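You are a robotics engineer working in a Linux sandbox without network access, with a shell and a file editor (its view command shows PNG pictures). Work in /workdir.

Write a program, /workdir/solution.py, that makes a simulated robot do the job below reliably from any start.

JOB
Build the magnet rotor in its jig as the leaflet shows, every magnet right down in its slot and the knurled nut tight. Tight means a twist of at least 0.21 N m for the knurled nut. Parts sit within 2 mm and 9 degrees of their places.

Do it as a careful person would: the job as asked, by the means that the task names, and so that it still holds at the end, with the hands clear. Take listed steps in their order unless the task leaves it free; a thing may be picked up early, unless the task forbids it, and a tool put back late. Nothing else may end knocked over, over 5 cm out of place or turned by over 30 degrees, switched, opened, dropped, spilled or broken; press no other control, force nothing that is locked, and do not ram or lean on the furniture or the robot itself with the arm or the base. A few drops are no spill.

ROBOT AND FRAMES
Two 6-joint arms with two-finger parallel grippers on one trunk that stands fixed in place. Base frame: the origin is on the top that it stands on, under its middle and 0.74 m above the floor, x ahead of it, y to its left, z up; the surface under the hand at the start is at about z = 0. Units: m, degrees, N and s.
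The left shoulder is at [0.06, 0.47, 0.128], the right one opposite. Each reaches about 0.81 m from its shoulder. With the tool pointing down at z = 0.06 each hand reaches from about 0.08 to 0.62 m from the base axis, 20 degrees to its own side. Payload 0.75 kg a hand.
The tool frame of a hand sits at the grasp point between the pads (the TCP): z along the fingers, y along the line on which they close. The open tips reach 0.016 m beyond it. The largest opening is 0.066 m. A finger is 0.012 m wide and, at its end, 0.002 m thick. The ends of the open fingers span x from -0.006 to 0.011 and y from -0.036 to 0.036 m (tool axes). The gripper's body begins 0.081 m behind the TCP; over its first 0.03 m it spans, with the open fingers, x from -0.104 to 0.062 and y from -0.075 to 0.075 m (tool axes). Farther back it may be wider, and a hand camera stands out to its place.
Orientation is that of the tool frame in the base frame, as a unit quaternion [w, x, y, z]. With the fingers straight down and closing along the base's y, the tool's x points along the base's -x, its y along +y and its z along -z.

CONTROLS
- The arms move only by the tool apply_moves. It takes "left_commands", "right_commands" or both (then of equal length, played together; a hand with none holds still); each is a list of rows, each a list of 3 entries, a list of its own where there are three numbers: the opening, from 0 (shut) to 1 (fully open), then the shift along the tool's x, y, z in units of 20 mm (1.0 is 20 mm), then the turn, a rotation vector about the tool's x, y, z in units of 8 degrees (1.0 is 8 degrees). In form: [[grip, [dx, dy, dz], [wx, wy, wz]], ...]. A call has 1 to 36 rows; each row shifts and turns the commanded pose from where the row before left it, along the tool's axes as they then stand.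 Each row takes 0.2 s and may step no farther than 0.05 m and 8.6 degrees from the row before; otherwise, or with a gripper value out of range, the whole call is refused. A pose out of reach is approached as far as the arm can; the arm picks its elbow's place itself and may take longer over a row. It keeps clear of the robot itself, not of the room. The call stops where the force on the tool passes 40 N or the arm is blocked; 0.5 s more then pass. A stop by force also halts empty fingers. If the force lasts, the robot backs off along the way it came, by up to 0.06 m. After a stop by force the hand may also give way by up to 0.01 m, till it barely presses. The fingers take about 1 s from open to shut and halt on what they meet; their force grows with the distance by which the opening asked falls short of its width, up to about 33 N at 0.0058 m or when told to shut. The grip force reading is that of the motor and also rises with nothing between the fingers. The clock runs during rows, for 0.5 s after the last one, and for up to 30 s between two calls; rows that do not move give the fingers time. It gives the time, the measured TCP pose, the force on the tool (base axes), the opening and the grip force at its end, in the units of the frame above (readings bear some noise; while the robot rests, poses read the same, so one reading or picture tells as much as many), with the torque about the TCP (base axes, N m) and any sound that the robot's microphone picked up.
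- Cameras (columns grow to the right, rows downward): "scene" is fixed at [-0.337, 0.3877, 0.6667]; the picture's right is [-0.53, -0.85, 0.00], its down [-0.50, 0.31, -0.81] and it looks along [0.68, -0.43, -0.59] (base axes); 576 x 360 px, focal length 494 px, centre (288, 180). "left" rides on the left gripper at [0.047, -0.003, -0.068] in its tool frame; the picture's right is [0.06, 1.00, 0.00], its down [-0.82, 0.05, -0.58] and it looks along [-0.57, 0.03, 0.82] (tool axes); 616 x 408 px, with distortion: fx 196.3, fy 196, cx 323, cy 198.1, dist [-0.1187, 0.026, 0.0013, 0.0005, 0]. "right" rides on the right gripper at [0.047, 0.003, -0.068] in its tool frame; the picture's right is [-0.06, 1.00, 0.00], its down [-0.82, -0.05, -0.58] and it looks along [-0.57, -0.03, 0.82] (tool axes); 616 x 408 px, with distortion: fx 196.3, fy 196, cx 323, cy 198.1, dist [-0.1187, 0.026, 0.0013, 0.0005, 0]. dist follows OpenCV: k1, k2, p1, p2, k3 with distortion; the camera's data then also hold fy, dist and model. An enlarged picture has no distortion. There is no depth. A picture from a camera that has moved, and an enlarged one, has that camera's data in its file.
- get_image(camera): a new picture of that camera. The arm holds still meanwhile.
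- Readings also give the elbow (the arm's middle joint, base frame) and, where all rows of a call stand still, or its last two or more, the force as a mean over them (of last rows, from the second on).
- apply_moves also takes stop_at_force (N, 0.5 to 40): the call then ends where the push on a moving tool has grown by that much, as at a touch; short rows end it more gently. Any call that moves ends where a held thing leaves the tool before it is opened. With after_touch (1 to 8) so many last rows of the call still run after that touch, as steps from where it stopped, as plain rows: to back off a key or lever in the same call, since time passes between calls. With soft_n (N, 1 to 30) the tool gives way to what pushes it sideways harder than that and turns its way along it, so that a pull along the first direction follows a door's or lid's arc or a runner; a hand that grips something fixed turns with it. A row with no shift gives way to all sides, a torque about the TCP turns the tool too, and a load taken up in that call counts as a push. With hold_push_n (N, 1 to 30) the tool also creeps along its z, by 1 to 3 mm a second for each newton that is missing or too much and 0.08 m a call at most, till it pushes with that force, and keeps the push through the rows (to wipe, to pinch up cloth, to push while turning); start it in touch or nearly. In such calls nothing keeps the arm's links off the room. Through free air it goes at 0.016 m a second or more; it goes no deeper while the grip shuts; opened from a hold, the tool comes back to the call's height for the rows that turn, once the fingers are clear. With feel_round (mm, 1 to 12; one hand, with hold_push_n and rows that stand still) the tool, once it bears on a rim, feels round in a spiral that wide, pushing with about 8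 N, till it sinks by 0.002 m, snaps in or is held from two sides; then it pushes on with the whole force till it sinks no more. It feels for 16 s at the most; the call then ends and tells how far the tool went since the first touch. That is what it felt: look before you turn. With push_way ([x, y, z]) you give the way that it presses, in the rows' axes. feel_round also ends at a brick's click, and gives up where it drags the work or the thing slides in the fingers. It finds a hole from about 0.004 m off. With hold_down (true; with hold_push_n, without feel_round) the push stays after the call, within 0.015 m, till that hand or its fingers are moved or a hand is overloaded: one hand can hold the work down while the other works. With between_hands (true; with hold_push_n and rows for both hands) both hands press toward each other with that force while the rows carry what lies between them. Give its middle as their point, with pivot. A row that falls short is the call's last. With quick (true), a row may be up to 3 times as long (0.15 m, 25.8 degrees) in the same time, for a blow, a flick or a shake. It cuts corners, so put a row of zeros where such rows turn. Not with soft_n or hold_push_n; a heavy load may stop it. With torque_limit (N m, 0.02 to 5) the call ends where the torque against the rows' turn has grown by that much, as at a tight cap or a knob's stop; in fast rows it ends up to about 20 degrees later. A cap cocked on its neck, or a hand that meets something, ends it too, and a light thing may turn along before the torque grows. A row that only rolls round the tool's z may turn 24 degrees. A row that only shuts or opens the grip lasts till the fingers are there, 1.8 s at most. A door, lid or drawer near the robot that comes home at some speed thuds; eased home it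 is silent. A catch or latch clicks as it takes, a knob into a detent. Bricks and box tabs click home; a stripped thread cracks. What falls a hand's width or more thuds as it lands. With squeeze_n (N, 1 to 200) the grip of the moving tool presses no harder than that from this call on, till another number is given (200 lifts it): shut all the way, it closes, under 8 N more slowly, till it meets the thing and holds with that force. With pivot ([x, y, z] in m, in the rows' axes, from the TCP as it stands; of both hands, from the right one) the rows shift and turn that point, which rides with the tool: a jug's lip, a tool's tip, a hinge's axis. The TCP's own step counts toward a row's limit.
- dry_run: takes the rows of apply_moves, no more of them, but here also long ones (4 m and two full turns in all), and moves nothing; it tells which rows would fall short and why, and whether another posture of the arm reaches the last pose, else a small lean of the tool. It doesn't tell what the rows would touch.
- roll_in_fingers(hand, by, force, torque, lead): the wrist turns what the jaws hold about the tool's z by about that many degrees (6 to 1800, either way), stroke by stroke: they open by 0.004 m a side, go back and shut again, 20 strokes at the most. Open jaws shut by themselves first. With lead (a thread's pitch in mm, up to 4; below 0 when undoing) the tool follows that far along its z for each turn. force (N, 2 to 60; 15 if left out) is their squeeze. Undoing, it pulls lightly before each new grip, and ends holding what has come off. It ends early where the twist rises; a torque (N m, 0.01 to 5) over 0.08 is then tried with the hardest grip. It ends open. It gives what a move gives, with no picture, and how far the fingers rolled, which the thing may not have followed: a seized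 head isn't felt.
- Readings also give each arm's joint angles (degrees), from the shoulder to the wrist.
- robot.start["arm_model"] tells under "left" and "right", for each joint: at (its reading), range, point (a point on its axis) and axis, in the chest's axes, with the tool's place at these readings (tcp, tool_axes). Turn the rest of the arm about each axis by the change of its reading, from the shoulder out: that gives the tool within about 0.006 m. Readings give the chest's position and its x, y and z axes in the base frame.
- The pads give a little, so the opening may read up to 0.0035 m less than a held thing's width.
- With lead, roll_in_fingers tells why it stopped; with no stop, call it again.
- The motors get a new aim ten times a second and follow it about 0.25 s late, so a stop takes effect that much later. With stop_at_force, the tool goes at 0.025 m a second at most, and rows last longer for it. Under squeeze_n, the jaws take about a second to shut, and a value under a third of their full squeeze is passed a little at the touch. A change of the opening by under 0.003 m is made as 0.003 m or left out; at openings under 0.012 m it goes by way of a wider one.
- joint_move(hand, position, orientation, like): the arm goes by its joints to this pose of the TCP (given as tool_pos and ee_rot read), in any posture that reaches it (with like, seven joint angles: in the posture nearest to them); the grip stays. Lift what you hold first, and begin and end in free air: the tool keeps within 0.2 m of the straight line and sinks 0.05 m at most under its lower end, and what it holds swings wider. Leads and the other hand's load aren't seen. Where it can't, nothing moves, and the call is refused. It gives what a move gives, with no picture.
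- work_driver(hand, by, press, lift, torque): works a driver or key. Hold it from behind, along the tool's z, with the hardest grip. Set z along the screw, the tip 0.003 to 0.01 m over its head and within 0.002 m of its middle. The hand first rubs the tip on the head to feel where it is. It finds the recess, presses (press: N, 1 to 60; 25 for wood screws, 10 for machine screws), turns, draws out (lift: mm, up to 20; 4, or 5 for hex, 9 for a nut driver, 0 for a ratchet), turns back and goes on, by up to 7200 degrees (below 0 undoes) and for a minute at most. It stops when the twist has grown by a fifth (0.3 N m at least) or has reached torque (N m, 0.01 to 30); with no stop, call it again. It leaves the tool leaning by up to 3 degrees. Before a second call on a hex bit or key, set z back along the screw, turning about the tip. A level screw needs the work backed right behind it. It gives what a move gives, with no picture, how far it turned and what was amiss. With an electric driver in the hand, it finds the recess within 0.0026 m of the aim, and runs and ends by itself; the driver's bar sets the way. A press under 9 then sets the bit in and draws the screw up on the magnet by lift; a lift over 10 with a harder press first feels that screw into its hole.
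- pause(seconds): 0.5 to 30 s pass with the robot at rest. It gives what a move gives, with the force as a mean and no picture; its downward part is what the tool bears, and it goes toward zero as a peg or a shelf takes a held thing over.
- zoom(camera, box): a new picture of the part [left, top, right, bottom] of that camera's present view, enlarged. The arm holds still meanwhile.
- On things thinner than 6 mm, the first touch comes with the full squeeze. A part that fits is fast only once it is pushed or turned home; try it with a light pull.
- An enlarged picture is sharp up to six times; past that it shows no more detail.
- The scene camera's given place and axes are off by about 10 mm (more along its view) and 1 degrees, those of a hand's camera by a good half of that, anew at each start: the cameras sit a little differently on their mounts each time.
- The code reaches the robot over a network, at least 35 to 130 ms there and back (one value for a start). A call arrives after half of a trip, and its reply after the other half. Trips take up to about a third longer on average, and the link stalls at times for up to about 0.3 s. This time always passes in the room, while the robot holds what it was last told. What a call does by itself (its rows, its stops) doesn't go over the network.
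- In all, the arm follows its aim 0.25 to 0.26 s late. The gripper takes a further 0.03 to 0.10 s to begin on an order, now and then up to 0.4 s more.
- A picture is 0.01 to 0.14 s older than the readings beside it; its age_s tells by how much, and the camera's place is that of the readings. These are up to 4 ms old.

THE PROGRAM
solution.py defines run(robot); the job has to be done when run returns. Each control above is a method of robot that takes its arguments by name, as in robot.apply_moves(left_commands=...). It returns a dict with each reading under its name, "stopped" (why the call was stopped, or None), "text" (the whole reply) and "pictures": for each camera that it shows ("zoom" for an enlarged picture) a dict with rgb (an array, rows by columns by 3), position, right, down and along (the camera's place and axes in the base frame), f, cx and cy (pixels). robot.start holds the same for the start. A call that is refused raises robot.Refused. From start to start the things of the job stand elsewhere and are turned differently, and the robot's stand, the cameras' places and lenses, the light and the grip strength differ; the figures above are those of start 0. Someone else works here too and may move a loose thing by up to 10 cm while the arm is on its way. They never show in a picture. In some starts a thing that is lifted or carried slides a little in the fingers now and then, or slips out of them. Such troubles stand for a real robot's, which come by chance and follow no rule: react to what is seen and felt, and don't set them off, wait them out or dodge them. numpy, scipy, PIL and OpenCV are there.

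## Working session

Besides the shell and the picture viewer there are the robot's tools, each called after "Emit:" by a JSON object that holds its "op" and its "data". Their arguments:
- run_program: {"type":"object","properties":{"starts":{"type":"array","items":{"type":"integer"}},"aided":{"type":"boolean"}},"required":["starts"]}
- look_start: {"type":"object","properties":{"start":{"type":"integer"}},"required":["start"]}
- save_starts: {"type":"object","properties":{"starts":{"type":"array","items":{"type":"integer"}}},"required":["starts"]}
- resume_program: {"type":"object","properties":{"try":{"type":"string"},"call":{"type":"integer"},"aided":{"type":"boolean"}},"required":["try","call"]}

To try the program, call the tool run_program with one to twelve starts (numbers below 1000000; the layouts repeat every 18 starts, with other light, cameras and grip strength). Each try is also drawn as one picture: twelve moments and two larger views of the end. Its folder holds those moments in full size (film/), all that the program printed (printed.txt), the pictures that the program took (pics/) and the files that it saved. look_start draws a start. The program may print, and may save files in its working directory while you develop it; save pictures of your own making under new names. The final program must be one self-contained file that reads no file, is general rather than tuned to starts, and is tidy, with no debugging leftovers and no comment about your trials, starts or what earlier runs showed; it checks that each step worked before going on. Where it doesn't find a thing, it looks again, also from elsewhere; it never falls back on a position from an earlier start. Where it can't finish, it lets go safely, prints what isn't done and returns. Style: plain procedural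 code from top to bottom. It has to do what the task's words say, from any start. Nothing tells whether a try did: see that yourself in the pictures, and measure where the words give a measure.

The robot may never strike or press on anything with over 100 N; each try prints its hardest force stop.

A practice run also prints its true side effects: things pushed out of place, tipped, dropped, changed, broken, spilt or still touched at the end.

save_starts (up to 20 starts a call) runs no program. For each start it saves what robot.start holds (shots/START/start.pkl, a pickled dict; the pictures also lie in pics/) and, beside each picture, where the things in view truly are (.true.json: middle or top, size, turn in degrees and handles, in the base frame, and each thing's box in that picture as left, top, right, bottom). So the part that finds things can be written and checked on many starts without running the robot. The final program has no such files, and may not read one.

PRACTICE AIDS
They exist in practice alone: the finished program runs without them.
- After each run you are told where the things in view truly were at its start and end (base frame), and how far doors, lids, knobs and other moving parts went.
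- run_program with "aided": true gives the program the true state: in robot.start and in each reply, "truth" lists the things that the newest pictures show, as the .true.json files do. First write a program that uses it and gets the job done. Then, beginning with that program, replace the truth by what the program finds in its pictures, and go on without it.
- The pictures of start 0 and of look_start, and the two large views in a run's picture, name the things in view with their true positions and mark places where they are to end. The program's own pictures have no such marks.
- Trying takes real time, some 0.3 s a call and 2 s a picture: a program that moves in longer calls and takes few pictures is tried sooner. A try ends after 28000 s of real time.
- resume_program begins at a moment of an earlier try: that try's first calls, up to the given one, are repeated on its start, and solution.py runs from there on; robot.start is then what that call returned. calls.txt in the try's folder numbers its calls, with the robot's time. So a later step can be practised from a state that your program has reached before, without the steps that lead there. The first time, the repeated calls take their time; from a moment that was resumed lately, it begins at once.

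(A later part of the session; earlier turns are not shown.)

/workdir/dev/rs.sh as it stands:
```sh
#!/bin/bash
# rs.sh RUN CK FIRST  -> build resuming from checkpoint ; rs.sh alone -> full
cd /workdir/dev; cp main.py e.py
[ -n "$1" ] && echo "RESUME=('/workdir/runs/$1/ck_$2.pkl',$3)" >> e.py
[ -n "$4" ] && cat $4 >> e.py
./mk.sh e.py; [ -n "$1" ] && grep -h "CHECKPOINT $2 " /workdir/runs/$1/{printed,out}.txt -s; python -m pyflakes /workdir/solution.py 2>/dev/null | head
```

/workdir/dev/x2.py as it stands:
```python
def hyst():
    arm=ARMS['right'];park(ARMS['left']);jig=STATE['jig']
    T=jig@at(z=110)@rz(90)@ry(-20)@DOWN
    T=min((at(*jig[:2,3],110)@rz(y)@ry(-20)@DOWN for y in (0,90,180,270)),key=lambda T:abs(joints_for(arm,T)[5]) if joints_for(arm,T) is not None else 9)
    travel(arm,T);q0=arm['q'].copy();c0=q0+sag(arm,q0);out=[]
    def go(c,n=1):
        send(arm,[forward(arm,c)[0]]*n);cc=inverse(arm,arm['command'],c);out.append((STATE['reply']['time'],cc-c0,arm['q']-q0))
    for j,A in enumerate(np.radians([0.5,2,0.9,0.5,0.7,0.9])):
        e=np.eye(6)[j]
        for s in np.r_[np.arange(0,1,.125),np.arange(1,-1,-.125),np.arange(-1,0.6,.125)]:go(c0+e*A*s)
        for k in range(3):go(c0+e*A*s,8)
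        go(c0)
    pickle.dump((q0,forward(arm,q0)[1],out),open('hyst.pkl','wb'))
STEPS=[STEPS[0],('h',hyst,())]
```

```bash
cd /workdir/dev; cat s/f_calib.py s/g_find.py
```

```text
# ---------------------------------------------------------------- calibration

HAND = np.vstack([corners_of((-108, 72), (-75, 75), [-96]), corners_of((-134, 72), (-75, 75), (-126, -180))])


def hand_points(opening):
    """Points on the outside of the fingers (24 of them) and of the hand, in the fingertips' frame."""
    fingers = [(x * (5 + 0.3 * h), y * (opening / 2 + 2 + 0.46 * h), -h)
               for h in (0, 8, 16, 28) for x in (-1, 0, 1) for y in (-1, 1)]
    return np.vstack([fingers, HAND, HAND * [1, 0, 1], HAND * [1, 0.5, 1]])


def leaning(towards, by):
    """The turn that leans the hand by so many degrees, its back going towards a heading."""
    return rz(towards) @ ry(by) @ rz(-towards)


def forwardmost(T):
    """How far ahead the foot of a backward leaning board must be to clear the hand."""
    corners = apply(T, HAND)
    return (corners[:, 0] - 0.45 * corners[:, 2]).max()


def gap(T, points):
    """How far some points keep from the body of a hand whose fingertips are at T."""
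    points = apply(inv(T), points)
    return norm(points - np.clip(points, [-134, -75, -220], [72, 75, -70]), axis=1).min()


def off_body(arm, T):
    """How far the hand keeps from the arm's own foot and from the mast, which leans back from the origin."""
    foot = apply(inv(T), [*apply(arm["chest"], arm["points"][0])[:2], 15])
    return min(gap(T, corners_of(range(-300, 1, 50), [0], range(0, 500, 25))),
               norm(foot - np.clip(foot, [-17, -50, -240], [13, 50, -30])) - 105)


def facing(arm, point, turn, distance):
    """The pose with this turn from which the camera sees a point clear of the fingers."""
    return at(*point) @ turn @ at(*-(arm["mount"][:3, 3] + distance * unit([-0.2, 0, 1])))


def lookouts(arm, point, distances, leans, lowest):
    """The poses within reach, with their joint readings, from which the camera sees a point."""
    found = []
    for lean in leans:
        for towards in range(0, 360, 60 if lean else 360):
            for yaw in range(0, 360, 45):
                for distance in distances:
                    T = facing(arm, point, leaning(towards, lean) @ rz(yaw) @ DOWN, distance)
                    T = at(z=max(0, lowest - T[2, 3])) @ T
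                    eye = apply(T, arm["mount"][:3, 3])
                    if (forwardmost(T) < STATE["jig"][0, 3] + 40 and off_body(arm, T) > 70
                            and not hidden((point + 35 * unit(eye - point))[None], eye, STATE["built"])[0]):
                        found.append((T, joints_for(arm, T)))
    return [(T, q) for T, q in found if q is not None]


def find_jig(arm):
    """The jig's pose, looked for from several places; None if it isn't seen."""
    for x, y in ((240, 75), (200, 0), (200, 170), (300, 120)):
        if not swing(arm, facing(arm, [x, y, 0], rz(-90) @ DOWN, 290), still=2):
            continue
        view = look(arm, [x, y, 0], 130)
        T, _ = snap(view, JIG, [at(x, y) @ rz(yaw) for yaw in range(0, 180, 5)], 130, level=True)
        view = look_at(arm, JIG, measure_jig(view, T, 25)[0], 15)
        T, share = max((measure_jig(view, T @ rz(yaw), 30) for yaw in (0, 180)), key=lambda found: found[1])
        DEBUG(view, JIG, T, share)
        if share > 0.55:
            return at(*T[:2, 3]) @ rz(heading(T))
    return None


def measure_jig(view, T, reach):
    poses = [near @ rz(yaw) for near in at_depths(view, T, np.arange(-0.12, 0.12, 0.025)) for yaw in (-6, -3, 0, 3, 6)]
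    return fit([view], JIG, snap(view, JIG, poses, reach)[0], [20] * 6, reaches=(12, 10, 8, 5, 3, 2, 2))


def measure_fingers(arm, views):
    """The fingertips' pose in the camera's frame; the lightest of several pictures sets them off best."""
    view = dict(views[0], camera=np.eye(4), covers=[], image=np.max([v["image"] for v in views], axis=0))
    shape, expected = finger_shape(arm["width"]), inv(arm["read_mount"]) @ at(*TIP)
    poses = [T @ rz(yaw) for T in at_depths(view, expected, np.arange(-0.15, 0.15, 0.008)) for yaw in (-1, 0, 1)]
    T, _ = snap(view, shape, poses, 18, shrink=2)
    return fit([view], shape, T, [1, 1, 1, 10, 10, 10], reaches=(8, 6, 4, 3, 2, 2))


def misfit(T, spread):
    return np.r_[np.degrees(rotvec(T)), T[:3, 3]] / spread


def adjust(arm, jig, sights, fingers=None):
    """Solve for the joint offsets, the camera's mount and the jig's pose in the arm's own frame; gives the mean miss."""
    marks = np.vstack([ring(21, 28, 6)[:, :3], corners_of((-55, 55), (-40, 40), [6.3])])

    def misses(x):
        offsets, mount, place = np.r_[0, x[:5]], arm["read_mount"] @ twist(x[5:11]), jig @ twist(x[11:])
        terms = []
        for q, seen in sights:
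            due, shown = apply(inv(forward(arm, q + offsets)[0] @ mount) @ place, marks), apply(seen, marks)
            terms.append((due - shown * due[:, 2:] / shown[:, 2:])[:, :2].ravel() / 0.4)
        if fingers is not None:
            terms.append(misfit(at(*-TIP) @ mount @ fingers, [0.5, 1.5, 0.05, 0.05, 0.05, 0.05]))
        return np.concatenate(terms + [np.degrees(x[:5]) / [0.5, 0.7, 3, 2, 3], np.degrees(x[5:8]), x[8:11] / 6,
                                       np.degrees(x[11:14]) / [0.2, 0.2, 10], x[14:] / [30, 30, 8]])
    x = least_squares(misses, np.zeros(17), method="lm", ftol=1e-4).x
    arm["offsets"], arm["mount"] = np.r_[0, x[:5]], at(*-TIP) @ arm["read_mount"] @ twist(x[5:11])
    arm["base"] = jig @ inv(jig @ twist(x[11:]))
    return 0.4 * np.sqrt(np.mean(misses(x)[:20 * len(sights)] ** 2))


def calibrate(arm, jig):
    """Look at the jig from many sides and correct the arm's readings by it."""
    sights, finger_views, visited = [], [], []
    weights = np.array([4, 3, 3, 1.5, 1.5, 0.6])
    for count in (1, 2, 8):
        options, chosen = lookouts(arm, middle_of(JIG, jig), (190, 260), (0, 20, 35), 125), []
        while len(chosen) < count:
            chosen.append(max(options, key=lambda option: min(
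                [norm((option[1] - q) * weights) for q in visited], default=-norm(option[1] - arm["q"]))))
            visited.append(chosen[-1][1])
        while chosen:
            T, q = chosen.pop(int(np.argmin([abs(q - arm["q"]).max() for _, q in chosen])))
            if not swing(arm, tip_pose(arm, q) if joints_for(arm, T) is None else T, still=2):
                continue
            view = look_at(arm, JIG, jig, 5 if sights else 25)
            seen, share = measure_jig(view, jig, 50)
            DEBUG(view, JIG, seen, share)
            if share > 0.55:
                sights.append((view["q"], inv(view["camera"]) @ seen))
                adjust(arm, jig, sights)
            if len(chosen) % 3 == 0:
                finger_views.append(zoom(arm, [200, 100, 450, 266]))
    fingers, share = measure_fingers(arm, finger_views)
    DEBUG(dict(finger_views[0], camera=np.eye(4), covers=[]), finger_shape(arm["width"]), fingers, share)
    miss = adjust(arm, jig, sights, fingers if share > 0.5 else None)
    say("calibrated", len(sights), "%.2f %.2f" % (share, miss))
    return len(sights) > 5 and share > 0.5 and miss < 0.7


def anchor(jig):
    """Shift the common frame so that both shoulders stand where the robot tells; gives the jig's pose in it."""
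    told = np.array([apply(arm["chest"], arm["points"][0]) for arm in ARMS.values()])
    found = np.array([apply(arm["base"], point) for arm, point in zip(ARMS.values(), told)])
    turn = turn_onto((found[0] - found[1]) * [1, 1, 0], (told[0] - told[1]) * [1, 1, 0])
    shift = at(*(told.mean(0) - apply(turn, found.mean(0)))[:2]) @ turn
    for arm in ARMS.values():
        arm["base"] = shift @ arm["base"]
    return shift @ jig


# ---------------------------------------------------------------- finding the parts

CARRY = 135
FLOOR = corners_of(range(-150, 600, 3), range(-500, 700, 3), [0])
PARK = {"left": at(170, 390, 200) @ rz(-90) @ DOWN, "right": at(170, -390, 200) @ rz(90) @ DOWN}


def rise(arm, height=CARRY):
    """Lift the hand straight up, drawing it in where it would run out of reach."""
    here = tip_pose(arm)
    inward = unit((apply(arm["chest"], arm["points"][0]) - here[:3, 3]) * [1, 1, 0])
    if here[2, 3] < height - 5:
        any(move(arm, at(*inward * by) @ at(z=height - here[2, 3]) @ here, still=0) for by in (0, 15, 40))
    if arm["halted"] and tip_pose(arm)[2, 3] > CARRY - 30:
        joint_move(arm, arm["command"])


def travel(arm, T):
    """Go to T over all that stands on the table."""
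    rise(arm)
    if not swing(arm, at(z=max(0, CARRY - T[2, 3])) @ T, still=1 + (T[2, 3] >= CARRY)):
        return False
    return T[2, 3] >= CARRY or move(arm, T, still=2)


def park(arm):
    if norm(tip_pose(arm)[:3, 3] - PARK[arm["hand"]][:3, 3]) > 40:
        travel(arm, PARK[arm["hand"]])


def other(arm):
    return ARMS["left" if arm["hand"] == "right" else "right"]


def make_way(arm, point):
    """Park the other arm unless it keeps well to its own side of a point."""
    aside = apply(tip_pose(other(arm)), hand_points(66))[:, 1] - point[1]
    if (aside * (1 if arm["hand"] == "right" else -1)).min() < 190:
        park(other(arm))


def visit(arm, point, distance, leans):
    """Go to the nearest lookout on a point, with the first of these leans that is in reach."""
    for lean in leans:
        options = lookouts(arm, point, [distance], [lean], CARRY)
        if options:
            return travel(arm, min(options, key=lambda option: abs(option[1] - arm["q"]).max()
                                   + max(0, abs(option[1][5]) - 2))[0])
    return False


def shown(view, colour, points):
    """The colour map's values at those points that are in sight, and which these are."""
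    seen = np.flatnonzero(in_sight(view, points))
    x, y = np.int32(pixels_of(view, points[seen]) / 3).T
    return colour_map(view, colour, 3)[y, x], seen


def mark_bare(views):
    """Note where these pictures show the bare table and where they show something else."""
    bare = np.zeros(len(FLOOR), bool)
    for view in views:
        values, seen = shown(view, "table", FLOOR)
        bare[seen] |= values > 0
        STATE["bare"][seen] = bare[seen]


def survey():
    """Picture the whole work area from above with both hand cameras, from other places each time."""
    views, aside = [], (0, -40, 40)[STATE["surveys"] % 3]
    for hand, rows in (("right", (-260, -100)), ("left", (60, 220, 380, 520))):
        arm = ARMS[hand]
        park(other(arm))
        rise(arm)
        set_grip(arm, 66)
        for i, y in enumerate(rows):
            for x in (90, 250, 410)[::(-1) ** i]:
                point = [x + aside / 2, y + aside, 0]
                if norm((point - apply(arm["chest"], arm["points"][0]))[:2]) > 120:
                    if visit(arm, point, 320, (0, 15, 30, 45)):
                        views.append(look(arm, point, 130))
                        DEBUG(views[-1], None, None, tag="survey")
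    STATE.update(views=views, surveys=STATE["surveys"] + 1, taken=[])
    mark_bare(views)


def free_room(without=None, radius=0):
    """A function of points: how far each is from the nearest place where the table isn't bare."""
    bare = STATE["bare"] if without is None else STATE["bare"] | (norm((FLOOR - without)[:, :2], axis=1) < radius)
    bare = cv2.medianBlur(np.uint8(bare).reshape(250, 400), 3)
    room = 3 * cv2.distanceTransform(bare, cv2.DIST_L2, 3)
    return lambda points: room[tuple(np.clip(np.int32((points - FLOOR[0])[:, :2] / 3 + 0.5), 0, [249, 399]).T)]


def views_round(place, radius, distance=220, slope=42, count=2):
    """Pictures of a place from several sides."""
    arm, views = ARMS["left" if place[1] > -20 else "right"], []
    park(other(arm))
    options = lookouts(arm, place, [distance], (15, 30, 45), CARRY)

    def cost(option):
        sight = apply(option[0], arm["mount"][:3, 3]) - place
        alike = sum(max(0, 1.5 * slope - angle_between(sight, view["camera"][:3, 3] - place)) for view in views)
        return abs(angle_between(sight, [0, 0, 1]) - slope) + alike + 6 * abs(option[1] - arm["q"]).max()
    while options and len(views) < count:
        if travel(arm, options.pop(int(np.argmin([cost(option) for option in options])))[0]):
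            views.append(look(arm, place, radius))
    return views


def tilt_of(T):
    return angle_between(T[:3, 2], [0, 0, 1])


def leans(T):
    return 5 < tilt_of(T) < 175


def bottom_of(shape, T):
    return apply(T, shape["corners"])[:, 2].min()


def about_middle(shape, T, turn):
    return at(*middle_of(shape, T)) @ turn @ at(*-middle_of(shape, T)) @ T


def rest_poses(shape, fallen, step):
    """The ways in which a part may lie, with its middle over the origin."""
    poses, period = [], max(shape["period"], 1)
    for tilt in shape["tilts"] + shape["fallen"] * fallen:
        for yaw in range(0, 360 if tilt % 180 else period, step):
            for spin in range(0, period, max(45, 2 * step)) if tilt and "width" in shape else [0]:
                T = rz(yaw) @ rx(tilt) @ rz(spin) @ at(z=-shape["height"] / 2)
                poses.append(at(z=shape["raised"] * (not fallen) - bottom_of(shape, T)) @ T)
    return poses


def best_rest(views, shape, place, fallen, reach, step, shrink):
    """The pose round a place that the pictures agree on best, and its score."""
    across = np.arange(-reach, reach + 1, 1.5)
    shifts = corners_of(across, across, np.arange(-3, 22 if fallen else 4, 1.5))
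    found = [search(views, shape, [at(*place[:2]) @ rest], shifts, shrink, 1) for rest in rest_poses(shape, fallen, step)]
    return sorted(found, key=lambda one: 0.02 * leans(one[0]) - one[1])


def candidates(views, shape, fallen):
    """Where some pictures show things like this part, the likeliest first."""
    poses, spacing, hits = rest_poses(shape, fallen, 2 * shape["step"]), 3 * shape["reach"], []
    grid = corners_of(range(-40, 600, spacing), range(-420, 680, spacing), [middle_of(shape, poses[0])[2]])
    for view in views:
        busy = cv2.dilate(cv2.blur(colour_map(view, shape["colour"], 3), (3, 3)), np.ones((spacing // 2,) * 2)) > 0.2
        near = grid[in_sight(view, grid)]
        for place, (x, y) in zip(near, np.int32(pixels_of(view, near) / 3)):
            if busy[y, x]:
                hits.append(snap(view, shape, [at(*place[:2]) @ rest for rest in poses], 0.55 * spacing, True))
    places, found = [], []
    for T, _ in sorted(hits, key=lambda hit: -hit[1]):
        place = middle_of(shape, T)
        seeing = [view for view in views if in_sight(view, apply(T, shape["corners"])).mean() > 0.7]
        if seeing and is_loose(shape, T) and len(places) < 20 and all(norm((place - p)[:2]) > 12 for p in places):
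            places.append(place)
            T, score = best_rest(seeing, shape, place, fallen, shape["reach"], shape["step"], 3)[0]
            found.append((T, score * len(seeing) / (len(seeing) + 0.2)))
    found = sorted((one for one in found if is_loose(shape, one[0])), key=lambda one: -one[1])
    say("candidates", shape["name"], *["%.2f(%d,%d,%d t%d)" % (s, *middle_of(shape, T), tilt_of(T)) for T, s in found[:5]])
    return found


def is_loose(shape, T):
    """Whether a pose lies within the work area and clear of the mast and of what is built."""
    place = middle_of(shape, T)
    floor = STATE["bare"][norm((FLOOR - place)[:, :2], axis=1) < 75]
    return (place[0] > -30 and norm(place[:2]) > 62 and floor.sum() > 100
            and not hidden(place[None], place + [0, 0, 0.1], STATE["built"])[0]
            and all(norm(place - middle_of(WIDE, slot)) > 9 for slot in STATE["waiting"]))


def identify(views, shape, place, fallen, reach):
    """Fit a part round a place to close pictures; gives its pose, its score and the share of edges that match."""
    found, nudges = [], corners_of(*[np.arange(-3, 3.1, 1.0)] * 3)
    for T, score in best_rest(views, shape, place, fallen, reach, 2 * shape["step"] // 3, 5)[:3]:
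        for size in (10, 5):
            poses = [T] + [T @ rz(spin) for spin in range(0, shape["period"] * (shape["colour"] == "grey"), 2 * size)]
            if leans(T):
                poses += [about_middle(shape, T, twist(np.r_[np.radians(turn), 0, 0, 0]))
                          for turn in corners_of(*[(-size, 0, size)] * 3)]
            else:
                poses += [T @ rz(spin) for spin in (-size, -size / 2, size / 2, size) if shape["period"]]
            T, score = search(views, shape, poses, nudges, 3, 1)
        found.append((score - 0.02 * leans(T), T))
    score, T = max(found, key=lambda one: one[0])
    views = [dict(view, camera=T @ inv(snap(view, shape, [T], 2, shrink=2)[0]) @ view["camera"]) for view in views]
    if shape is SHAFT and not leans(T):
        T = max((T @ rz(spin) for spin in range(0, 180, 5)),
                key=lambda P: sum(snap(view, SHOULDER, [P], 1.5, shrink=1)[1] for view in views))
    tilt = 6 if leans(T) else 0.03
    T, share = fit(views, shape, T, [tilt, tilt, 6, 1, 1, 1], frame=at(*middle_of(shape, T)), reaches=(5, 3, 2, 2))
    for view in views:
        DEBUG(view, shape, T, share)
    return T, score, share


def measure(view, shape, T, reach):
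    """Fit a part that rests near T to one picture; gives its pose and the share of its edges that match."""
    poses, spins = [T], (-6, -3, 0, 3, 6) if shape["period"] else [0]
    if leans(T):
        poses = [about_middle(shape, T, rx(a) @ ry(b)) for a in (-4, 0, 4) for b in (-4, 0, 4)]
    elif "width" in shape and T[2, 3] > 2:
        view = dict(view, covers=view["covers"] + moved(T, [solid(drum(150, -20, 10.8))]))
        shape = dict(shape, body=[shape["corners"].clip([-99, -99, 11])])
    T = snap(view, shape, [P @ rz(spin) for P in poses for spin in spins], reach, True)[0]
    tilt, height = 3 if leans(T) else 0.03, 2 if shape["radius"] > 30 and shape is not SHAFT or shape is NUT else 0.05
    T, share = fit([view], shape, T, [tilt, tilt, 10, 20, 20, height], frame=at(*middle_of(shape, T)))
    DEBUG(view, shape, T, share)
    return T, share


def confirm(shape, place, fallen):
    """Look closely at a likely place; gives the pose of what is most like the part and its score over a sure one."""
    for _ in range(2):
        views = views_round(place, shape["radius"] + shape["reach"] + 5)
        if not views:
            return None, 0
        T, score, share = identify(views, shape, place, fallen, shape["reach"] + 3)
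        say("confirm", shape["name"], middle_of(shape, T), "tilt %.0f score %.2f share %.2f" % (tilt_of(T), score, share))
        if norm((middle_of(shape, T) - place)[:2]) < 14 or score < 0.7 * shape["sure"]:
            break
        place = middle_of(shape, T)
    if "width" in shape and identify(views, WIDE if shape is NARROW else NARROW, middle_of(shape, T), fallen, 6)[1] > score:
        return None, 0
    for level in (0, shape["raised"]):
        T = at(z=(level - bottom_of(shape, T)) * (abs(level - bottom_of(shape, T)) < 3.5)) @ T
    return T, score / shape["sure"] * is_loose(shape, T)


def locate(shape, near=None):
    """Find a loose part: where it was last seen and round there, else in the survey, else in new surveys."""
    best = None, 0.8
    for attempt in range(0 if near is not None else 1, 5):
        fallen = near is not None or attempt > 2
        if attempt == 0:
            places = [middle_of(shape, near)]
        else:
            if attempt > 1:
                survey()
            views = STATE["views"] if attempt > 1 or near is None else views_round(near[:3, 3], 150, 300, 22, 3)
            mark_bare(views[:0] if views is STATE["views"] else views)
            places = [middle_of(shape, T) for T, score in candidates(views, shape, fallen) if score > 0.4 * shape["sure"]]
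            places = [place for place in places if views is not STATE["views"]
                      or all(norm((place - taken)[:2]) > 20 for taken in STATE["taken"])][:attempt + 1]
        for place in places:
            T, sureness = confirm(shape, place, fallen)
            if sureness > 1:
                return T
            best = max(best, (T, sureness), key=lambda one: one[1])
    if best[0] is None:
        raise Unfinished("the " + shape["name"] + " wasn't found")
    return best[0]
```

```bash
cd /workdir/dev; cat s/h_handle.py
```

```text
# ---------------------------------------------------------------- planning grips

def opening_for(width):
    return min(66, max(34, width + 14))


def strain(arm, P, opening, room):
    """How awkward it is to work with the fingertips at P, having come from above; inf where it can't be done."""
    points = apply(P, hand_points(opening))
    if points[24:, 2].min() < 5 or off_body(arm, P) < 30:
        return np.inf
    cost = (angle_between(P[:3, 2], [0, 0, -1]) / 30) ** 2 + max(0, 70 - off_body(arm, P)) / 5
    cost += max(0, forwardmost(P) - max(P[0, 3] + 20, STATE["jig"][0, 3] + 70)) / 5
    cost += 2 * (np.clip(1 - room(points) / 8, 0, 1) * np.clip(1 - points[:, 2] / 45, 0, 1))[:24].sum()
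    cost += 12 * (np.clip(1 - room(points) / 15, 0, 1) * np.clip((45 - points[:, 2]) / 15, 0, 1))[24:].sum()
    if len(STATE["built"]) > 2 and P[2, 3] < 60:
        near = norm((points - STATE["jig"][:3, 3])[:, :2], axis=1) < 45
        cost += 5 * (near & (points[:, 2] < 105)).sum() * (norm((P - STATE["jig"])[:2, 3]) > 30)
    for lift in (0, max(25, CARRY - P[2, 3])):
        q = joints_for(arm, at(z=lift) @ P)
        if q is None:
            return np.inf
        cost += max(0, 50 - np.degrees(q[2])) / 10 + 5 * max(0, abs(q[5]) - 2.6) + 3 * max(0, q[4] - 2)
    return cost


def grips_on(shape, T):
    """The grips that a part offers where it lies: its pose, the fingertips' pose in its frame, the width, a cost."""
    found, floor = [], min(3, bottom_of(shape, T))
    for T in [T] + [T @ at(z=shape["height"]) @ rx(180)] * (shape["two_ended"] and tilt_of(T) > 60):
        for yaw, width, cost in shape["grips"]:
            for tilt in range(-180, 180, 5):
                P = T @ at(z=shape["grip_height"]) @ rz(yaw) @ ry(tilt) @ DOWN @ at(z=3)
                lift = max(0, floor + 1 - apply(P, corners_of((-5, 5), (-width / 2, width / 2), [0]))[:, 2].min())
                if P[2, 2] < -0.5 and abs(P[2, 1]) < 0.5 and lift < 4.5:
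                    found.append((T, inv(T) @ at(z=lift) @ P, width, cost + 40 * P[2, 1] ** 2))
    return found


def plan(shape, T, hands, goals_for):
    """The easiest way to take a part and bring it to one of the goals that goals_for lists for a grip."""
    room, starts, ends, best = free_room(middle_of(shape, T), shape["corners"][:, 0].max() + 8), [], {}, (np.inf,)
    for rank, arm in enumerate(ARMS[hand] for hand in hands):
        for T, G, width, cost in grips_on(shape, T):
            goals = [(goal, extra) for goal, extra in goals_for(G) if (goal @ G)[2, 2] < -0.5]
            if goals:
                cost += 2 * rank + 4 * sum(turn_size(T @ G, P) < 25 for P in STATE["failed grips"])
                starts.append((cost + strain(arm, T @ G, opening_for(width), room), arm, T, G, width, goals))
    for cost, arm, T, G, width, goals in sorted(starts, key=lambda start: start[0]):
        for goal, extra in goals:
            if cost + extra < best[0]:
                key = arm["hand"], *np.round(goal @ G, 2).flat
                if key not in ends:
                    ends[key] = strain(arm, goal @ G, width + 10, room)
                best = min(best, (cost + extra + ends[key], arm, T, G, width, goal), key=lambda option: option[0])
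    return best


def turning_place(hand):
    """A bare spot, turned so that the hand can lean far to both sides there."""
    room, spots = free_room(), corners_of(range(60, 400, 30), range(-80, 520, 30), [0])
    best = np.inf, None
    for spot in spots[np.argsort(-room(spots))[:40]]:
        for yaw in range(0, 360, 30):
            cost = max(0, 70 - room(spot[None])[0]) / 5
            for lean in (-50, 40, 0):
                if cost < best[0]:
                    cost += strain(ARMS[hand], at(*spot) @ rz(yaw) @ at(z=10) @ ry(lean) @ DOWN, 44, room)
            best = min(best, (cost, at(*spot) @ rz(yaw)), key=lambda option: option[0])
    if best[1] is None:
        raise Unfinished("there is no room to turn a part over")
    say("turning place", best[0], six(best[1]))
    return best[1]


def rests_at(shape, place, G):
    """How a part in the grip G can be set down at a turning place; upright is best."""
    spin = np.degrees(np.arctan2(-G[0, 1], G[1, 1]))
    rests = [(ry(tilt) @ rz(-spin) @ at(z=-shape["height"] / 2), abs(tilt) / 3)
             for tilt in ((0,) if shape is PLATE else (0, 90, -90, 180) if shape is NUT else (0, 90, -90))]
    return [(place @ at(z=-bottom_of(shape, T)) @ T, cost) for T, cost in rests]


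# ---------------------------------------------------------------- taking and setting down

def take(arm, shape, T, G, width):
    """Take a part from where it lies; gives its pose in the fingertips' frame."""
    STATE["last seen"] = T
    make_way(arm, T[:3, 3])
    rise(arm)
    set_grip(arm, opening_for(width))
    back, far = -(T @ G)[:3, 2], 75 if shape is SHAFT else 45
    if not travel(arm, at(*far * back) @ T @ G):
        STATE["failed grips"].append(T @ G)
        raise Mishap("the hand didn't get to the " + shape["name"])
    for reach, stages in ((12 if "width" in shape else 22, [far - 22]), (3, [15, 6, 0])):
        seen, share = measure(look_at(arm, shape, T, reach + 3), shape, T, reach)
        if share < 0.4 or angle_between(seen[:3, 2], T[:3, 2]) > 15:
            raise Mishap("the " + shape["name"] + " isn't where it was")
        spin = heading(inv(T) @ seen)
        T = STATE["last seen"] = seen @ rz(-spin) if abs(spin) > 30 else seen
        approach(arm, T @ G, stages, back)
    if norm((tip_pose(arm) - T @ G)[:3, 3]) > 2.5:
        approach(arm, T @ G, [15, 6, 0], back)
    miss = (inv(T @ G) @ tip_pose(arm))[:3, 3]
    if norm(miss) > 4:
        STATE["failed grips"].append(T @ G)
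        raise Mishap("the fingers didn't get round the " + shape["name"])
    set_grip(arm, 0)
    send(arm, [arm["command"]] * 2)
    say("shut", miss, "w %.1f" % arm["width"])
    if not max(width / 2, width - 4.6) < arm["width"] < width + shape["leeway"]:
        STATE["failed grips"].append(T @ G)
        raise Mishap("the fingers missed the " + shape["name"])
    H = at(-miss[0], 0, -miss[2]) @ inv(G) @ inv(T) @ seen
    arm["held"], arm["load"], arm["part"] = width, 0.5 * (shape is CORE), (shape, H)
    STATE["taken"].append(middle_of(shape, T))
    STATE["bare"] |= norm((FLOOR - middle_of(shape, T))[:, :2], axis=1) < shape["radius"] * (middle_of(shape, T)[2] < 17)
    move(arm, at(z=25) @ tip_pose(arm), step=5, still=0)
    return H


def in_hand(arm, shape, H, views):
    """Measure how a part sits in the fingers, where it may have slid or swivelled."""
    tip = tip_pose(arm)
    sight = unit((middle_of(shape, H) - arm["mount"][:3, 3]) * [1, 0, 1])
    ways = np.array([sight, np.cross(sight, [0, 1, 0]), [0, 1, 0]])
    found = []
    for depth, swivel, across, doubt in ((2, 3, 3, 0), (6, 12, 8, 0.05)):
        poses = [tip @ at(*by * sight) @ ry(angle) @ H
                 for by in range(-depth, depth + 1, 2) for angle in range(-swivel, swivel + 1, 3)]
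        shifts = corners_of([-0.7, 0, 0.7], np.arange(-across, across, 0.3), [-0.4, 0, 0.4]) @ ways @ tip[:3, :3].T
        T, score = search(views, shape, poses, shifts)
        found.append((score - doubt, T))
    trace("%.2f/%.2f" % (found[0][0], found[1][0]))
    T = max(found, key=lambda one: one[0])[1]
    T, share = fit(views, shape, T, [1, 5, 1 if len(shape["grips"]) == 4 else 5, 3, 0.5, 3], frame=tip, reaches=(7, 5, 3, 2, 2))
    for view in views:
        DEBUG(view, shape, T, share, "_held")
    say("in hand", shape["name"], "%.2f" % share, six(inv(tip) @ T @ inv(H)))
    return inv(tip) @ T if share > 0.35 else H


def let_go(arm, by, back=25):
    """Open by so much and draw the fingers away along their own direction."""
    width, arm["held"], arm["load"] = arm["held"] or arm["width"], 0, 0
    set_grip(arm, width + by)
    move(arm, tip_pose(arm) @ at(z=-back), step=5, still=0)


def lower(arm, T, heights):
    """Go down over T through these heights; False as soon as something holds the hand up."""
    for height in heights:
        move(arm, at(z=height) @ T, step=3)
        trace("%.0f:%.1f,%.1f,%.1f" % (height, *(tip_pose(arm) - at(z=height) @ T)[:3, 3]))
        if tip_pose(arm)[2, 3] - T[2, 3] - max(height, 0) > 4:
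            return False
    return True


def set_down(arm, shape, H, goal):
    """Stand a held part on the table."""
    make_way(arm, goal[:3, 3])
    if not travel(arm, at(z=35) @ goal @ inv(H)):
        raise Mishap("the hand didn't get to the bare spot")
    H = in_hand(arm, shape, H, [look_at(arm, shape, tip_pose(arm) @ H, 9)])
    approach(arm, goal @ inv(H), (18, 7))
    lower(arm, goal @ inv(H), (2, -1.5, -4))
    STATE["last seen"] = goal
    let_go(arm, 14, 55 if shape is SHAFT else 30)


def goals_in_grip(shape, G, goals):
    """The goals on the jig with a cost for a grip that the camera sees end on; none if the grip doesn't serve."""
    if G[2, 2] > -0.6 or shape is SHAFT and abs(G[1, 1]) < 0.99:
        return []
    return [(goal, max(0, np.degrees(np.arctan2(G[2, 0], -G[2, 2])) - shape["most_tilt"]) / 3) for goal in goals]


def fetch(shape, T, hands, goals):
    """Take a part so that it can go to one of the goals, setting it down and turning it first if need be."""
    for _ in range(5):
        cost, *choice = plan(shape, T, hands, lambda G: goals_in_grip(shape, G, goals))
        direct = cost < 40 and (shape["two_ended"] or tilt_of(T) < 60)
        if not direct:
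            place = turning_place(hands[0])
            cost, *choice = plan(shape, T, ARMS, lambda G: rests_at(shape, place, G))
        if not choice:
            raise Unfinished("the " + shape["name"] + " lies out of reach")
        arm, T, G, width, goal = choice
        say("plan", shape["name"], arm["hand"], direct, "cost %.1f w %.1f" % (cost, width), six(T @ G @ DOWN), six(goal @ G @ DOWN))
        H = take(arm, shape, T, G, width)
        if direct:
            return arm, H, goal
        set_down(arm, shape, H, goal)
        T = locate(shape, goal)
    raise Unfinished("the " + shape["name"] + " couldn't be turned upright")
```

```bash
cd /workdir/dev; cat s/i_steps.py main.py
```

```text
# ---------------------------------------------------------------- stacking the parts on the jig

TRIAL_TURNS = (0, 0, 1.5, -1.5, 0, 3, -3, 0)


def hover(arm, T, height):
    """Bring the fingertips so high over T."""
    if arm["halted"] or norm((tip_pose(arm) - at(z=height) @ T)[:3, 3]) > 12:
        if not travel(arm, at(z=height) @ T):
            raise Mishap("the hand didn't get to the jig")


def watch_post(arm, P):
    """A pose from which a hand's camera sees the jig from the side, clear of the other hand on its way down to P."""
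    point, side, posts = apply(STATE["jig"], [0, 0, 105]), 1 if arm["hand"] == "left" else -1, []
    for distance, lean in ((300, 65), (320, 55), (360, 60)):
        for towards in side * np.array([115, 100, 130, 80, 145, 60]):
            T = facing(arm, point, leaning(towards, lean) @ rz(towards) @ DOWN, distance)
            clear = min(min(gap(T, apply(over, hand_points(34))), gap(over, apply(T, hand_points(66))))
                        for over in (P, at(z=45) @ P, at(z=90) @ P))
            if clear > 12 and off_body(arm, T) > 50 and joints_for(arm, T) is not None:
                posts.append((min(clear, 25) + 25 * (norm((tip_pose(arm) - T)[:3, 3]) < 10), T))
    if not posts:
        raise Mishap("the " + arm["hand"] + " hand can't get a view of the jig")
    return max(posts, key=lambda post: post[0])[1]


def hover_watched(arm, T, height):
    """Hover over T with the other hand looking on."""
    post = watch_post(other(arm), T)
    if norm((tip_pose(other(arm)) - post)[:3, 3]) > 10:
        say("post", six(post))
        make_way(arm, T[:3, 3])
        hover(arm, T, height)
        travel(other(arm), post)
    hover(arm, T, height)


def look_across(arm):
    """The watching hand's picture of what this hand holds over the jig."""
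    return with_fingers(look(other(arm), apply(STATE["jig"], [0, 0, 100]), 62), arm)


def feel_round(arm):
    """Press the held part lightly on the rim that holds it up and let the robot feel round for the hole."""
    send(arm, [arm["command"]] * 10, hold_push_n=6, feel_round=3, push_way=(-tip_pose(arm)[2, :3]).tolist())
    halt(arm)


def insert(arm, T, turn, entry, end, feels):
    """One try at lowering the fingertips from the height entry over T to end; backs off if the part doesn't go in."""
    T = at(*T[:2, 3]) @ rz(turn) @ at(*-T[:2, 3]) @ T
    for _ in range(3):
        approach(arm, T, (entry + 14, entry + 8, entry + 3))
        trace("aim %.1f,%.1f" % tuple((tip_pose(arm) - T)[:2, 3]))
        if norm((tip_pose(arm) - T)[:2, 3]) < 0.8:
            break
    lower(arm, T, np.r_[np.arange(entry - 2, end + 2, -5.5), end])
    heights = [np.inf, tip_pose(arm)[2, 3] - T[2, 3]]
    for _ in range(feels):
        if max(end, 0) + 2.8 < heights[-1] < heights[-2] - 3 and norm((tip_pose(arm) - T)[:2, 3]) < 4:
            feel_round(arm)
            heights.append(tip_pose(arm)[2, 3] - T[2, 3])
            say("felt", (tip_pose(arm) - T)[:3, 3])
    if heights[-1] <= max(end, 0) + 2.8 and norm((tip_pose(arm) - T)[:2, 3]) < 3:
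        say("peck ok")
        return True
    say("peck BLOCKED")
    move(arm, at(z=entry + 25) @ T, step=4, still=2)
    return False


def stack_on(arm, shape, H, goal, entry, end):
    """Put the held shaft into the jig, or another held part over the shaft."""
    make_way(arm, goal[:3, 3])
    for turn in TRIAL_TURNS:
        (hover_watched if shape is SHAFT else hover)(arm, goal @ inv(H), entry + 25)
        views = [look_at(arm, shape, tip_pose(arm) @ H, 9)]
        H = in_hand(arm, shape, H, views + [look_across(arm)] if shape is SHAFT else views)
        if insert(arm, goal @ inv(H), turn, entry, end, 0 if shape is SHAFT else 3):
            return let_go(arm, 16)
    raise Mishap("the " + shape["name"] + " didn't go on")


def on_jig(shape, seat):
    """A part's pose if it is on the jig, at whatever height it hangs there."""
    views = views_round(middle_of(shape, seat) + [0, 0, 10], shape["radius"] + 22)
    if not views:
        raise Unfinished("no hand can get a view of the jig")
    for view in views:
        view["covers"] += STATE["built"]
    poses = [seat @ rz(yaw) for yaw in range(0, max(shape["period"], 1), 6)]
    T, score = search(views, shape, poses, corners_of((-1, 0, 1), (-1, 0, 1), np.arange(-1, 58, 0.5)), slack=1)
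    trace("z %.1f" % (T - seat)[2, 3])
    T, share = fit(views, shape, T, [3, 3, 5, 2, 2, 1], reaches=(5, 3, 2, 2))
    for view in views:
        DEBUG(view, shape, T, share, "_onjig")
    say("on jig", shape["name"], "score %.2f share %.2f" % (score, share), six(inv(seat) @ T))
    return T if score > 0.6 * shape["sure"] else None


def clear_hands():
    """Set down whatever is held and lift both hands clear."""
    for arm in ARMS.values():
        if arm["held"]:
            shape, H = arm["part"]
            try:
                set_down(arm, shape, H, rests_at(shape, turning_place(arm["hand"]), inv(H))[0][0])
            except Mishap as mishap:
                print("MISHAP", mishap)
        if not arm["held"]:
            set_grip(arm, arm["width"] + 12)
        rise(arm)


def stack(shape, height, entry, end):
    """Fetch a part and seat it at this height on the jig."""
    seat = STATE["jig"] @ at(z=height)
    goals = [seat @ rz(yaw) for yaw in range(0, 360, shape["period"] or 15)]
    T = locate(shape)
    for _ in range(6):
        try:
            arm, H, goal = fetch(shape, T, ["left", "right"], goals)
            stack_on(arm, shape, H, goal, entry, end)
        except Mishap as mishap:
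            print("MISHAP", mishap)
            clear_hands()
        T = on_jig(shape, seat)
        if T is not None and T[2, 3] - height < 1.5 + 2 * (shape is not PLATE):
            return STATE["built"].extend(moved(seat, shape["solids"]))
        if T is None:
            T = locate(shape, STATE["last seen"])
    raise Unfinished("the " + shape["name"] + " isn't in its place")


# ---------------------------------------------------------------- the magnets

def core_in(view):
    """The core's pose as one picture shows it."""
    view["covers"] += moved(STATE["jig"] @ at(z=8), SHAFT["solids"])
    T = snap(view, CORE, [STATE["core"] @ rz(yaw) for yaw in (-6, -4, -2, 0, 2, 4, 6)], 5, True)[0]
    T, share = fit([view], CORE, T, [0.3, 0.3, 5, 3, 3, 0.7], reaches=(7, 5, 3, 2, 2))
    DEBUG(view, CORE, T, share)
    trace("core %.2f %.1f,%.1f,%.1f,%.1f" % (share, *six(inv(STATE["core"]) @ T)[2:]))
    if share < 0.35:
        raise Mishap("the core isn't to be seen")
    return T


def sight_magnet(arm, shape, H):
    """Measure the held magnet and the core with both hand cameras; gives the grip and the core's pose."""
    own, across = look_at(arm, shape, tip_pose(arm) @ H, 9), look_across(arm)
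    core = core_in(look_at(arm, CORE, STATE["core"], 2))
    across["camera"] = core @ inv(core_in(across)) @ across["camera"]
    return in_hand(arm, shape, H, [own, across]), core


def shades(view, points):
    """How light the points in sight are, in blue, which reflections of brass lack."""
    x, y = np.int32(np.round(pixels_of(view, points[in_sight(view, points)]))).T
    return np.float32(view["rgb"][y, x, 2])


def slot_state(shape, slot):
    """Whether a slot is filled, and whether something dark stands out over the core's face round it."""
    inside, beside = [], []
    for arm in ARMS.values():
        view = look_at(arm, CORE, STATE["core"] @ at(z=15), 8)
        core = core_in(view)
        face = np.median(shades(view, apply(core, ring(27, 30)[:, :3])))
        inside.extend(shades(view, apply(core @ slot, corners_of((-4, -2, 0, 2, 4), (-0.7, 0.7), [30]))) / face)
        around = shades(view, apply(core @ slot, rectangle(0, 0, shape["width"] + 3, 8, 30, 8)[:, :3])) / face
        beside.append((around < 0.6).sum())
    say("slot %.2f" % np.median(inside), *beside)
    return np.median(inside) > 0.28, min(beside) > 1 or max(beside) > 5


def put_magnet(arm, shape, H, slot):
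    """Put the held magnet into a slot, given in the core's frame; True if it is then seen right down in it."""
    for turn in TRIAL_TURNS:
        hover_watched(arm, STATE["core"] @ slot @ inv(H), 85)
        H, core = sight_magnet(arm, shape, H)
        T, beside_shaft = core @ slot @ inv(H), shape is WIDE and arm["held"] < 6
        if insert(arm, T, turn, 30, (81 if beside_shaft else 75) - T[2, 3], 3):
            break
    else:
        raise Mishap("the " + shape["name"] + " didn't go into its slot")
    let_go(arm, 4, 15)
    STATE["last seen"] = STATE["jig"]
    hover(arm, T, 85)
    filled, proud = slot_state(shape, slot)
    if proud:
        set_grip(arm, 0)
        top = pose(T[:3, :3], apply(core @ slot, [0, 0, 31.5]))
        approach(arm, top, (40, 30))
        lower(arm, top, np.arange(24, -2, -5))
        hover(arm, T, 85)
        filled, proud = slot_state(shape, slot)
    return filled and not proud


def fill_slot(shape, slot, in_tray):
    """Fetch a magnet from its place in the tray, or from wherever it has got to, and put it into a slot."""
    T, goals = in_tray, [STATE["core"] @ slot @ rz(yaw) for yaw in (0, 180)]
    for _ in range(6):
        try:
            arm, H, goal = fetch(shape, T, ["right", "left"], goals)
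            if put_magnet(arm, shape, H, inv(STATE["core"]) @ goal):
                return
        except Mishap as mishap:
            print("MISHAP", mishap)
            clear_hands()
        shares = [measure(view, shape, in_tray, 5)[1] for view in views_round(middle_of(shape, in_tray), 30)]
        T = in_tray if min(shares, default=0) > 0.5 else locate(shape, STATE["last seen"])
    raise Unfinished("a " + shape["name"] + " isn't in its slot")


def fill_slots(shape, radius):
    """Put four magnets into the slots at this radius."""
    if not STATE["waiting"]:
        tray, STATE["core"] = locate(TRAY), STATE["jig"] @ at(z=39.5)
        STATE["waiting"] = [tray @ T for _, T in TRAY_SLOTS]
    for yaw in (0, 90, 180, 270):
        fill_slot(shape, rz(yaw) @ at(radius) @ rz(90), STATE["waiting"].pop(0))
        checkpoint("m%d_%d" % (radius, yaw))


# ---------------------------------------------------------------- the nut

def grip_nut(arm, height, roll):
    """Grip the nut on the shaft from straight above, with the wrist at this roll."""
    tips = [STATE["jig"] @ at(z=height + 5.5) @ rz(yaw) @ DOWN @ at(1) for yaw in range(0, 360, 5)]
    options = [(T, joints_for(arm, T)) for T in tips]
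    T = min((option for option in options if option[1] is not None), key=lambda option: abs(option[1][5] - roll))[0]
    if norm((tip_pose(arm) - T)[:3, 3]) > 15:
        travel(arm, at(z=25) @ T)
        approach(arm, T, (12, 5))
    else:
        swing(arm, at(z=2) @ T)
    approach(arm, T, [0])
    set_grip(arm, 0)
    say("nut grip", (tip_pose(arm) - T)[:3, 3], "q5 %.0f w %.1f" % (np.degrees(arm["q"][5]), arm["width"]))
    if not 26 < arm["width"] < 32:
        raise Unfinished("the nut isn't on the shaft")


def turn_nut(arm, by, step, **options):
    """Turn the gripped nut clockwise about its axis, following the thread; False if it stopped early."""
    axis, count = arm["command"] @ at(2.5), int(np.ceil(by / step))
    angles = by * np.arange(1, count + 1) / count
    return send(arm, [at(z=-angle / 240) @ axis @ rz(angle) @ at(-2.5) for angle in angles], **options)


def bear_on_nut(arm):
    """Turn slowly on against the nut's resistance, in which the fingers slip; gives the twist that they bear."""
    twists = []
    while len(twists) < 6 and (not twists or arm["width"] > 27.7):
        turn_nut(arm, 12, 1.5)
        twists.append(STATE["reply"]["left_moment"][2])
    say("twists", twists, arm["width"])
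    return np.median(twists)


def screw_nut():
    """Run the nut down in long strokes, then draw it tight in slow ones."""
    arm, height, twists = ARMS["left"], 83, []
    park(other(arm))
    set_grip(arm, 42)
    for _ in range(22):
        grip_nut(arm, height, 2.6)
        first = arm["q"][5]
        free = not twists and turn_nut(arm, 230, 8, torque_limit=0.13) and STATE["reply"]["left_moment"][2] < 0.13
        height = max(73.5, height - np.degrees(first - arm["q"][5]) / 240)
        say("turned %.0f height %.1f" % (np.degrees(first - arm["q"][5]), height), free, STATE["reply"]["left_moment"])
        if not free:
            twists.append(bear_on_nut(arm))
            twists = twists if twists[-1] > 0.125 else []
        set_grip(arm, 42)
        if len(twists) == 5 or sum(twist > 0.27 for twist in twists) == 2:
            break
    rise(arm)
    T = on_jig(NUT, STATE["jig"] @ at(z=73.5))
    if len(twists) < 2 or T is None or T[2, 3] > 76:
        raise Unfinished("the nut isn't down and tight")


# ---------------------------------------------------------------- the job

def prepare():
    """Find the jig, calibrate both arms on it and survey the table."""
    for hand in ("right", "left"):
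        joint_move(ARMS[hand], PARK[hand])
    STATE["jig"] = find_jig(ARMS["left"])
    if STATE["jig"] is None:
        raise Unfinished("the jig wasn't found")
    for arm in ARMS.values():
        if not any(calibrate(arm, STATE["jig"]) for _ in range(3)):
            raise Unfinished("the " + arm["hand"] + " arm couldn't be calibrated")
        park(arm)
    STATE["jig"] = anchor(STATE["jig"])
    STATE["built"] += moved(STATE["jig"], JIG["solids"] + [solid(corners_of((-57, 57), (-42, 42), (-9, 8)))])
    survey()


STEPS = [("finding the jig", prepare, ()),
         ("the shaft", stack, (SHAFT, 8, 20, -1.5)),
         ("the lower plate", stack, (PLATE, 35.5, 56.5, 0)),
         ("the core", stack, (CORE, 39.5, 52.5, -1)),
         ("the wide magnets", fill_slots, (WIDE, 14)),
         ("the narrow magnets", fill_slots, (NARROW, 22.5)),
         ("the upper plate", stack, (PLATE, 69.5, 22.5, -1)),
         ("the nut", stack, (NUT, 83, 9, -1)),
         ("tightening the nut", screw_nut, ())]
import traceback
RESUME=None
def run(robot):
    t0=time.process_time()
    if RESUME: resume(robot,RESUME[0]);first=RESUME[1]
    else: set_up(Proxy(robot));first=0
    try:
        for i,(name,step,arguments) in list(enumerate(STEPS))[first:]:
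            say('=====',name,'cpu %.0f'%(time.process_time()-t0));STATE["failed grips"]=[]
            step(*arguments);checkpoint('s%d'%i)
        for arm in ARMS.values():park(arm)
        say('ALL DONE')
    except SystemExit:pass
    except Exception:print(traceback.format_exc())
    pickle.dump(LOG,open('log.pkl','wb'))
    builtins.print(*open('out.txt').read().strip().split('\n')[-2:],sep='\n')
```

```bash
cd /workdir/dev; cat mk.sh; cat dbg.py 2>/dev/null | head -80; ls; echo "STEPS=STEPS[:2]" > x2.py; ./rs.sh "" "" "" x2.py; tail -3 /workdir/solution.py
```

```text
#!/bin/bash
cd /workdir/dev; cat s/*.py dbg.py $1 > /workdir/solution.py; python -m py_compile /workdir/solution.py
import pickle
def draw(view,shape,T,gamma=.7,col=(255,0,0),im=None):
    if im is None: im=np.ascontiguousarray((255*(view['rgb']/255)**gamma).astype(np.uint8))
    uv,_=project(view,T,seen_edges(view,shape,T))
    for u in uv:
        if abs(u).max()<3000: cv2.circle(im,(int(u[0]*16),int(u[1]*16)),14,col,-1,cv2.LINE_AA,4)
    return im
np.set_printoptions(linewidth=200,suppress=True,formatter={'float':'{:6.2f}'.format})
def six(T): return np.r_[np.degrees(rotvec(T)),T[:3,3]]
import os,time,sys,builtins
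_OUT=[]
def print(*a,**k):
    if 'robot' not in STATE or not hasattr(STATE['robot'],'n'):return builtins.print(*a,**k)
    with open('out.txt','a') as f:builtins.print(*a,file=f)
LOG=[]
def slimr(r):return {k:({c:{a:b for a,b in p.items() if a!='rgb'} for c,p in v.items()} if k=='pictures' else v) for k,v in r.items() if k not in('text','truth')}
class Proxy:
    def __init__(s,r,n=0): LOG.append((n,'start',{},slimr(r.start)));s.r=r;s.n=n;s.start=r.start;s.Refused=r.Refused;s.truth=r.start.get('truth')
    def __getattr__(s,k):
        f=getattr(s.r,k)
        def g(**kw):
            s.n+=1;r=f(**kw)
            if r.get('truth'):s.truth=r['truth']
            LOG.append((s.n,k,kw,slimr(r)))
            if r.get('stopped'):print('  [call %d %s stopped: %s]'%(s.n,k,r['stopped']))
            return r
        return g
_N=[0]
def DEBUG(view,shape,T,share=None,tag=''):
    if not hasattr(STATE.get('robot'),'n'):return
    os.makedirs('d',exist_ok=True);_N[0]+=1
    im=draw(view,shape,T) if shape else np.array(view['rgb'],order='C')
    name='%03d_c%d_%s%s'%(_N[0],STATE['robot'].n,shape.get('name','fingers').replace(' ','') if shape else '',tag)
    cv2.putText(im,name+(' %.2f'%share if share is not None else ''),(4,16),0,.55,(255,255,0),1,cv2.LINE_AA)
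    cv2.imwrite('d/'+name+'.jpg',im[...,::-1],[1,88])
def checkpoint(name):
    st={k:v for k,v in STATE.items() if k not in('robot','views')};st['slots']=[(s['name'],T) for s,T in TRAY_SLOTS];st['reply']={k:v for k,v in st['reply'].items() if k!='pictures'}
    if 'views' in STATE:
        f=os.path.abspath('views%d.pkl'%STATE['surveys']);st['viewfile']=STATE.get('viewfile') if STATE.get('viewfile','').endswith('views%d.pkl'%STATE['surveys']) else f
        if st['viewfile']==f and not os.path.exists(f):pickle.dump([{k:x for k,x in v.items() if k in('rgb','f','middle','camera','covers','fingers','q')} for v in STATE['views']],open(f,'wb'))
    pickle.dump((st,{h:{k:v for k,v in a.items() if k!='part'} for h,a in ARMS.items()},STATE['robot'].n),open('ck_%s.pkl'%name,'wb'));print('CHECKPOINT',name,'call',STATE['robot'].n,'t',STATE['reply']['time'])
def resume(robot,path):
    st,arms,n=pickle.load(open(path,'rb'));STATE.update(st);ARMS.update(arms);STATE['robot']=Proxy(robot,n)
    if 'slots' in st:TRAY_SLOTS[:]=[({'wide magnet':WIDE,'narrow magnet':NARROW}[k],T) for k,T in st['slots']]
    if 'viewfile' in st:STATE['views']=[dict(v,image=cv2.GaussianBlur(16*np.sqrt(np.float32(v['rgb'])+4),(0,0),.8)) for v in pickle.load(open(st['viewfile'],'rb'))]
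def truth(name):
    return [t for t in STATE['robot'].truth if name in t['name']]
_T=[]
def trace(x):_T.append(x)
def say(*a):
    if _T:print('    ',*_T);_T.clear()
    print('[%d %.0fs]'%(STATE['robot'].n,STATE['reply']['time']),*a)
an2.py
an6.py
an6b.py
an7.py
an8.py
base0.py
dbg.py
ds.py
e.py
ed.py
exp1.py
exp10.py
exp11.py
exp12.py
exp13.py
exp14.py
exp15.py
exp16.py
exp17.py
exp18.py
exp2.py
exp3.py
exp4.py
exp5.py
exp6.py
exp7.py
exp8.py
exp9.py
expb.py
expc.py
kin0.py
lib.py
main.py
md.py
meas1.py
meas2.py
meas3.py
meas4.py
meas5.py
mk.sh
ml.py
o1.txt
o2.txt
od.py
pl.py
rep.py
rp.py
rs.sh
s
s_v1
s_v2
t1.py
t10.py
t11.py
t12.py
t13.py
t14.py
t15.py
t16.py
t17.py
t18.py
t19.py
t2.py
t20.py
t21.py
t22.py
t23.py
t24.py
t25.py
t26.py
t27.py
t28.py
t29.py
t3.py
t30.py
t31.py
t4.py
t5.py
t6.py
t7.py
t8.py
t9.py
vis0.py
x.py
x2.py
x3.py
x4.py
x5.py
    pickle.dump(LOG,open('log.pkl','wb'))
    builtins.print(*open('out.txt').read().strip().split('\n')[-2:],sep='\n')
STEPS=STEPS[:2]
```

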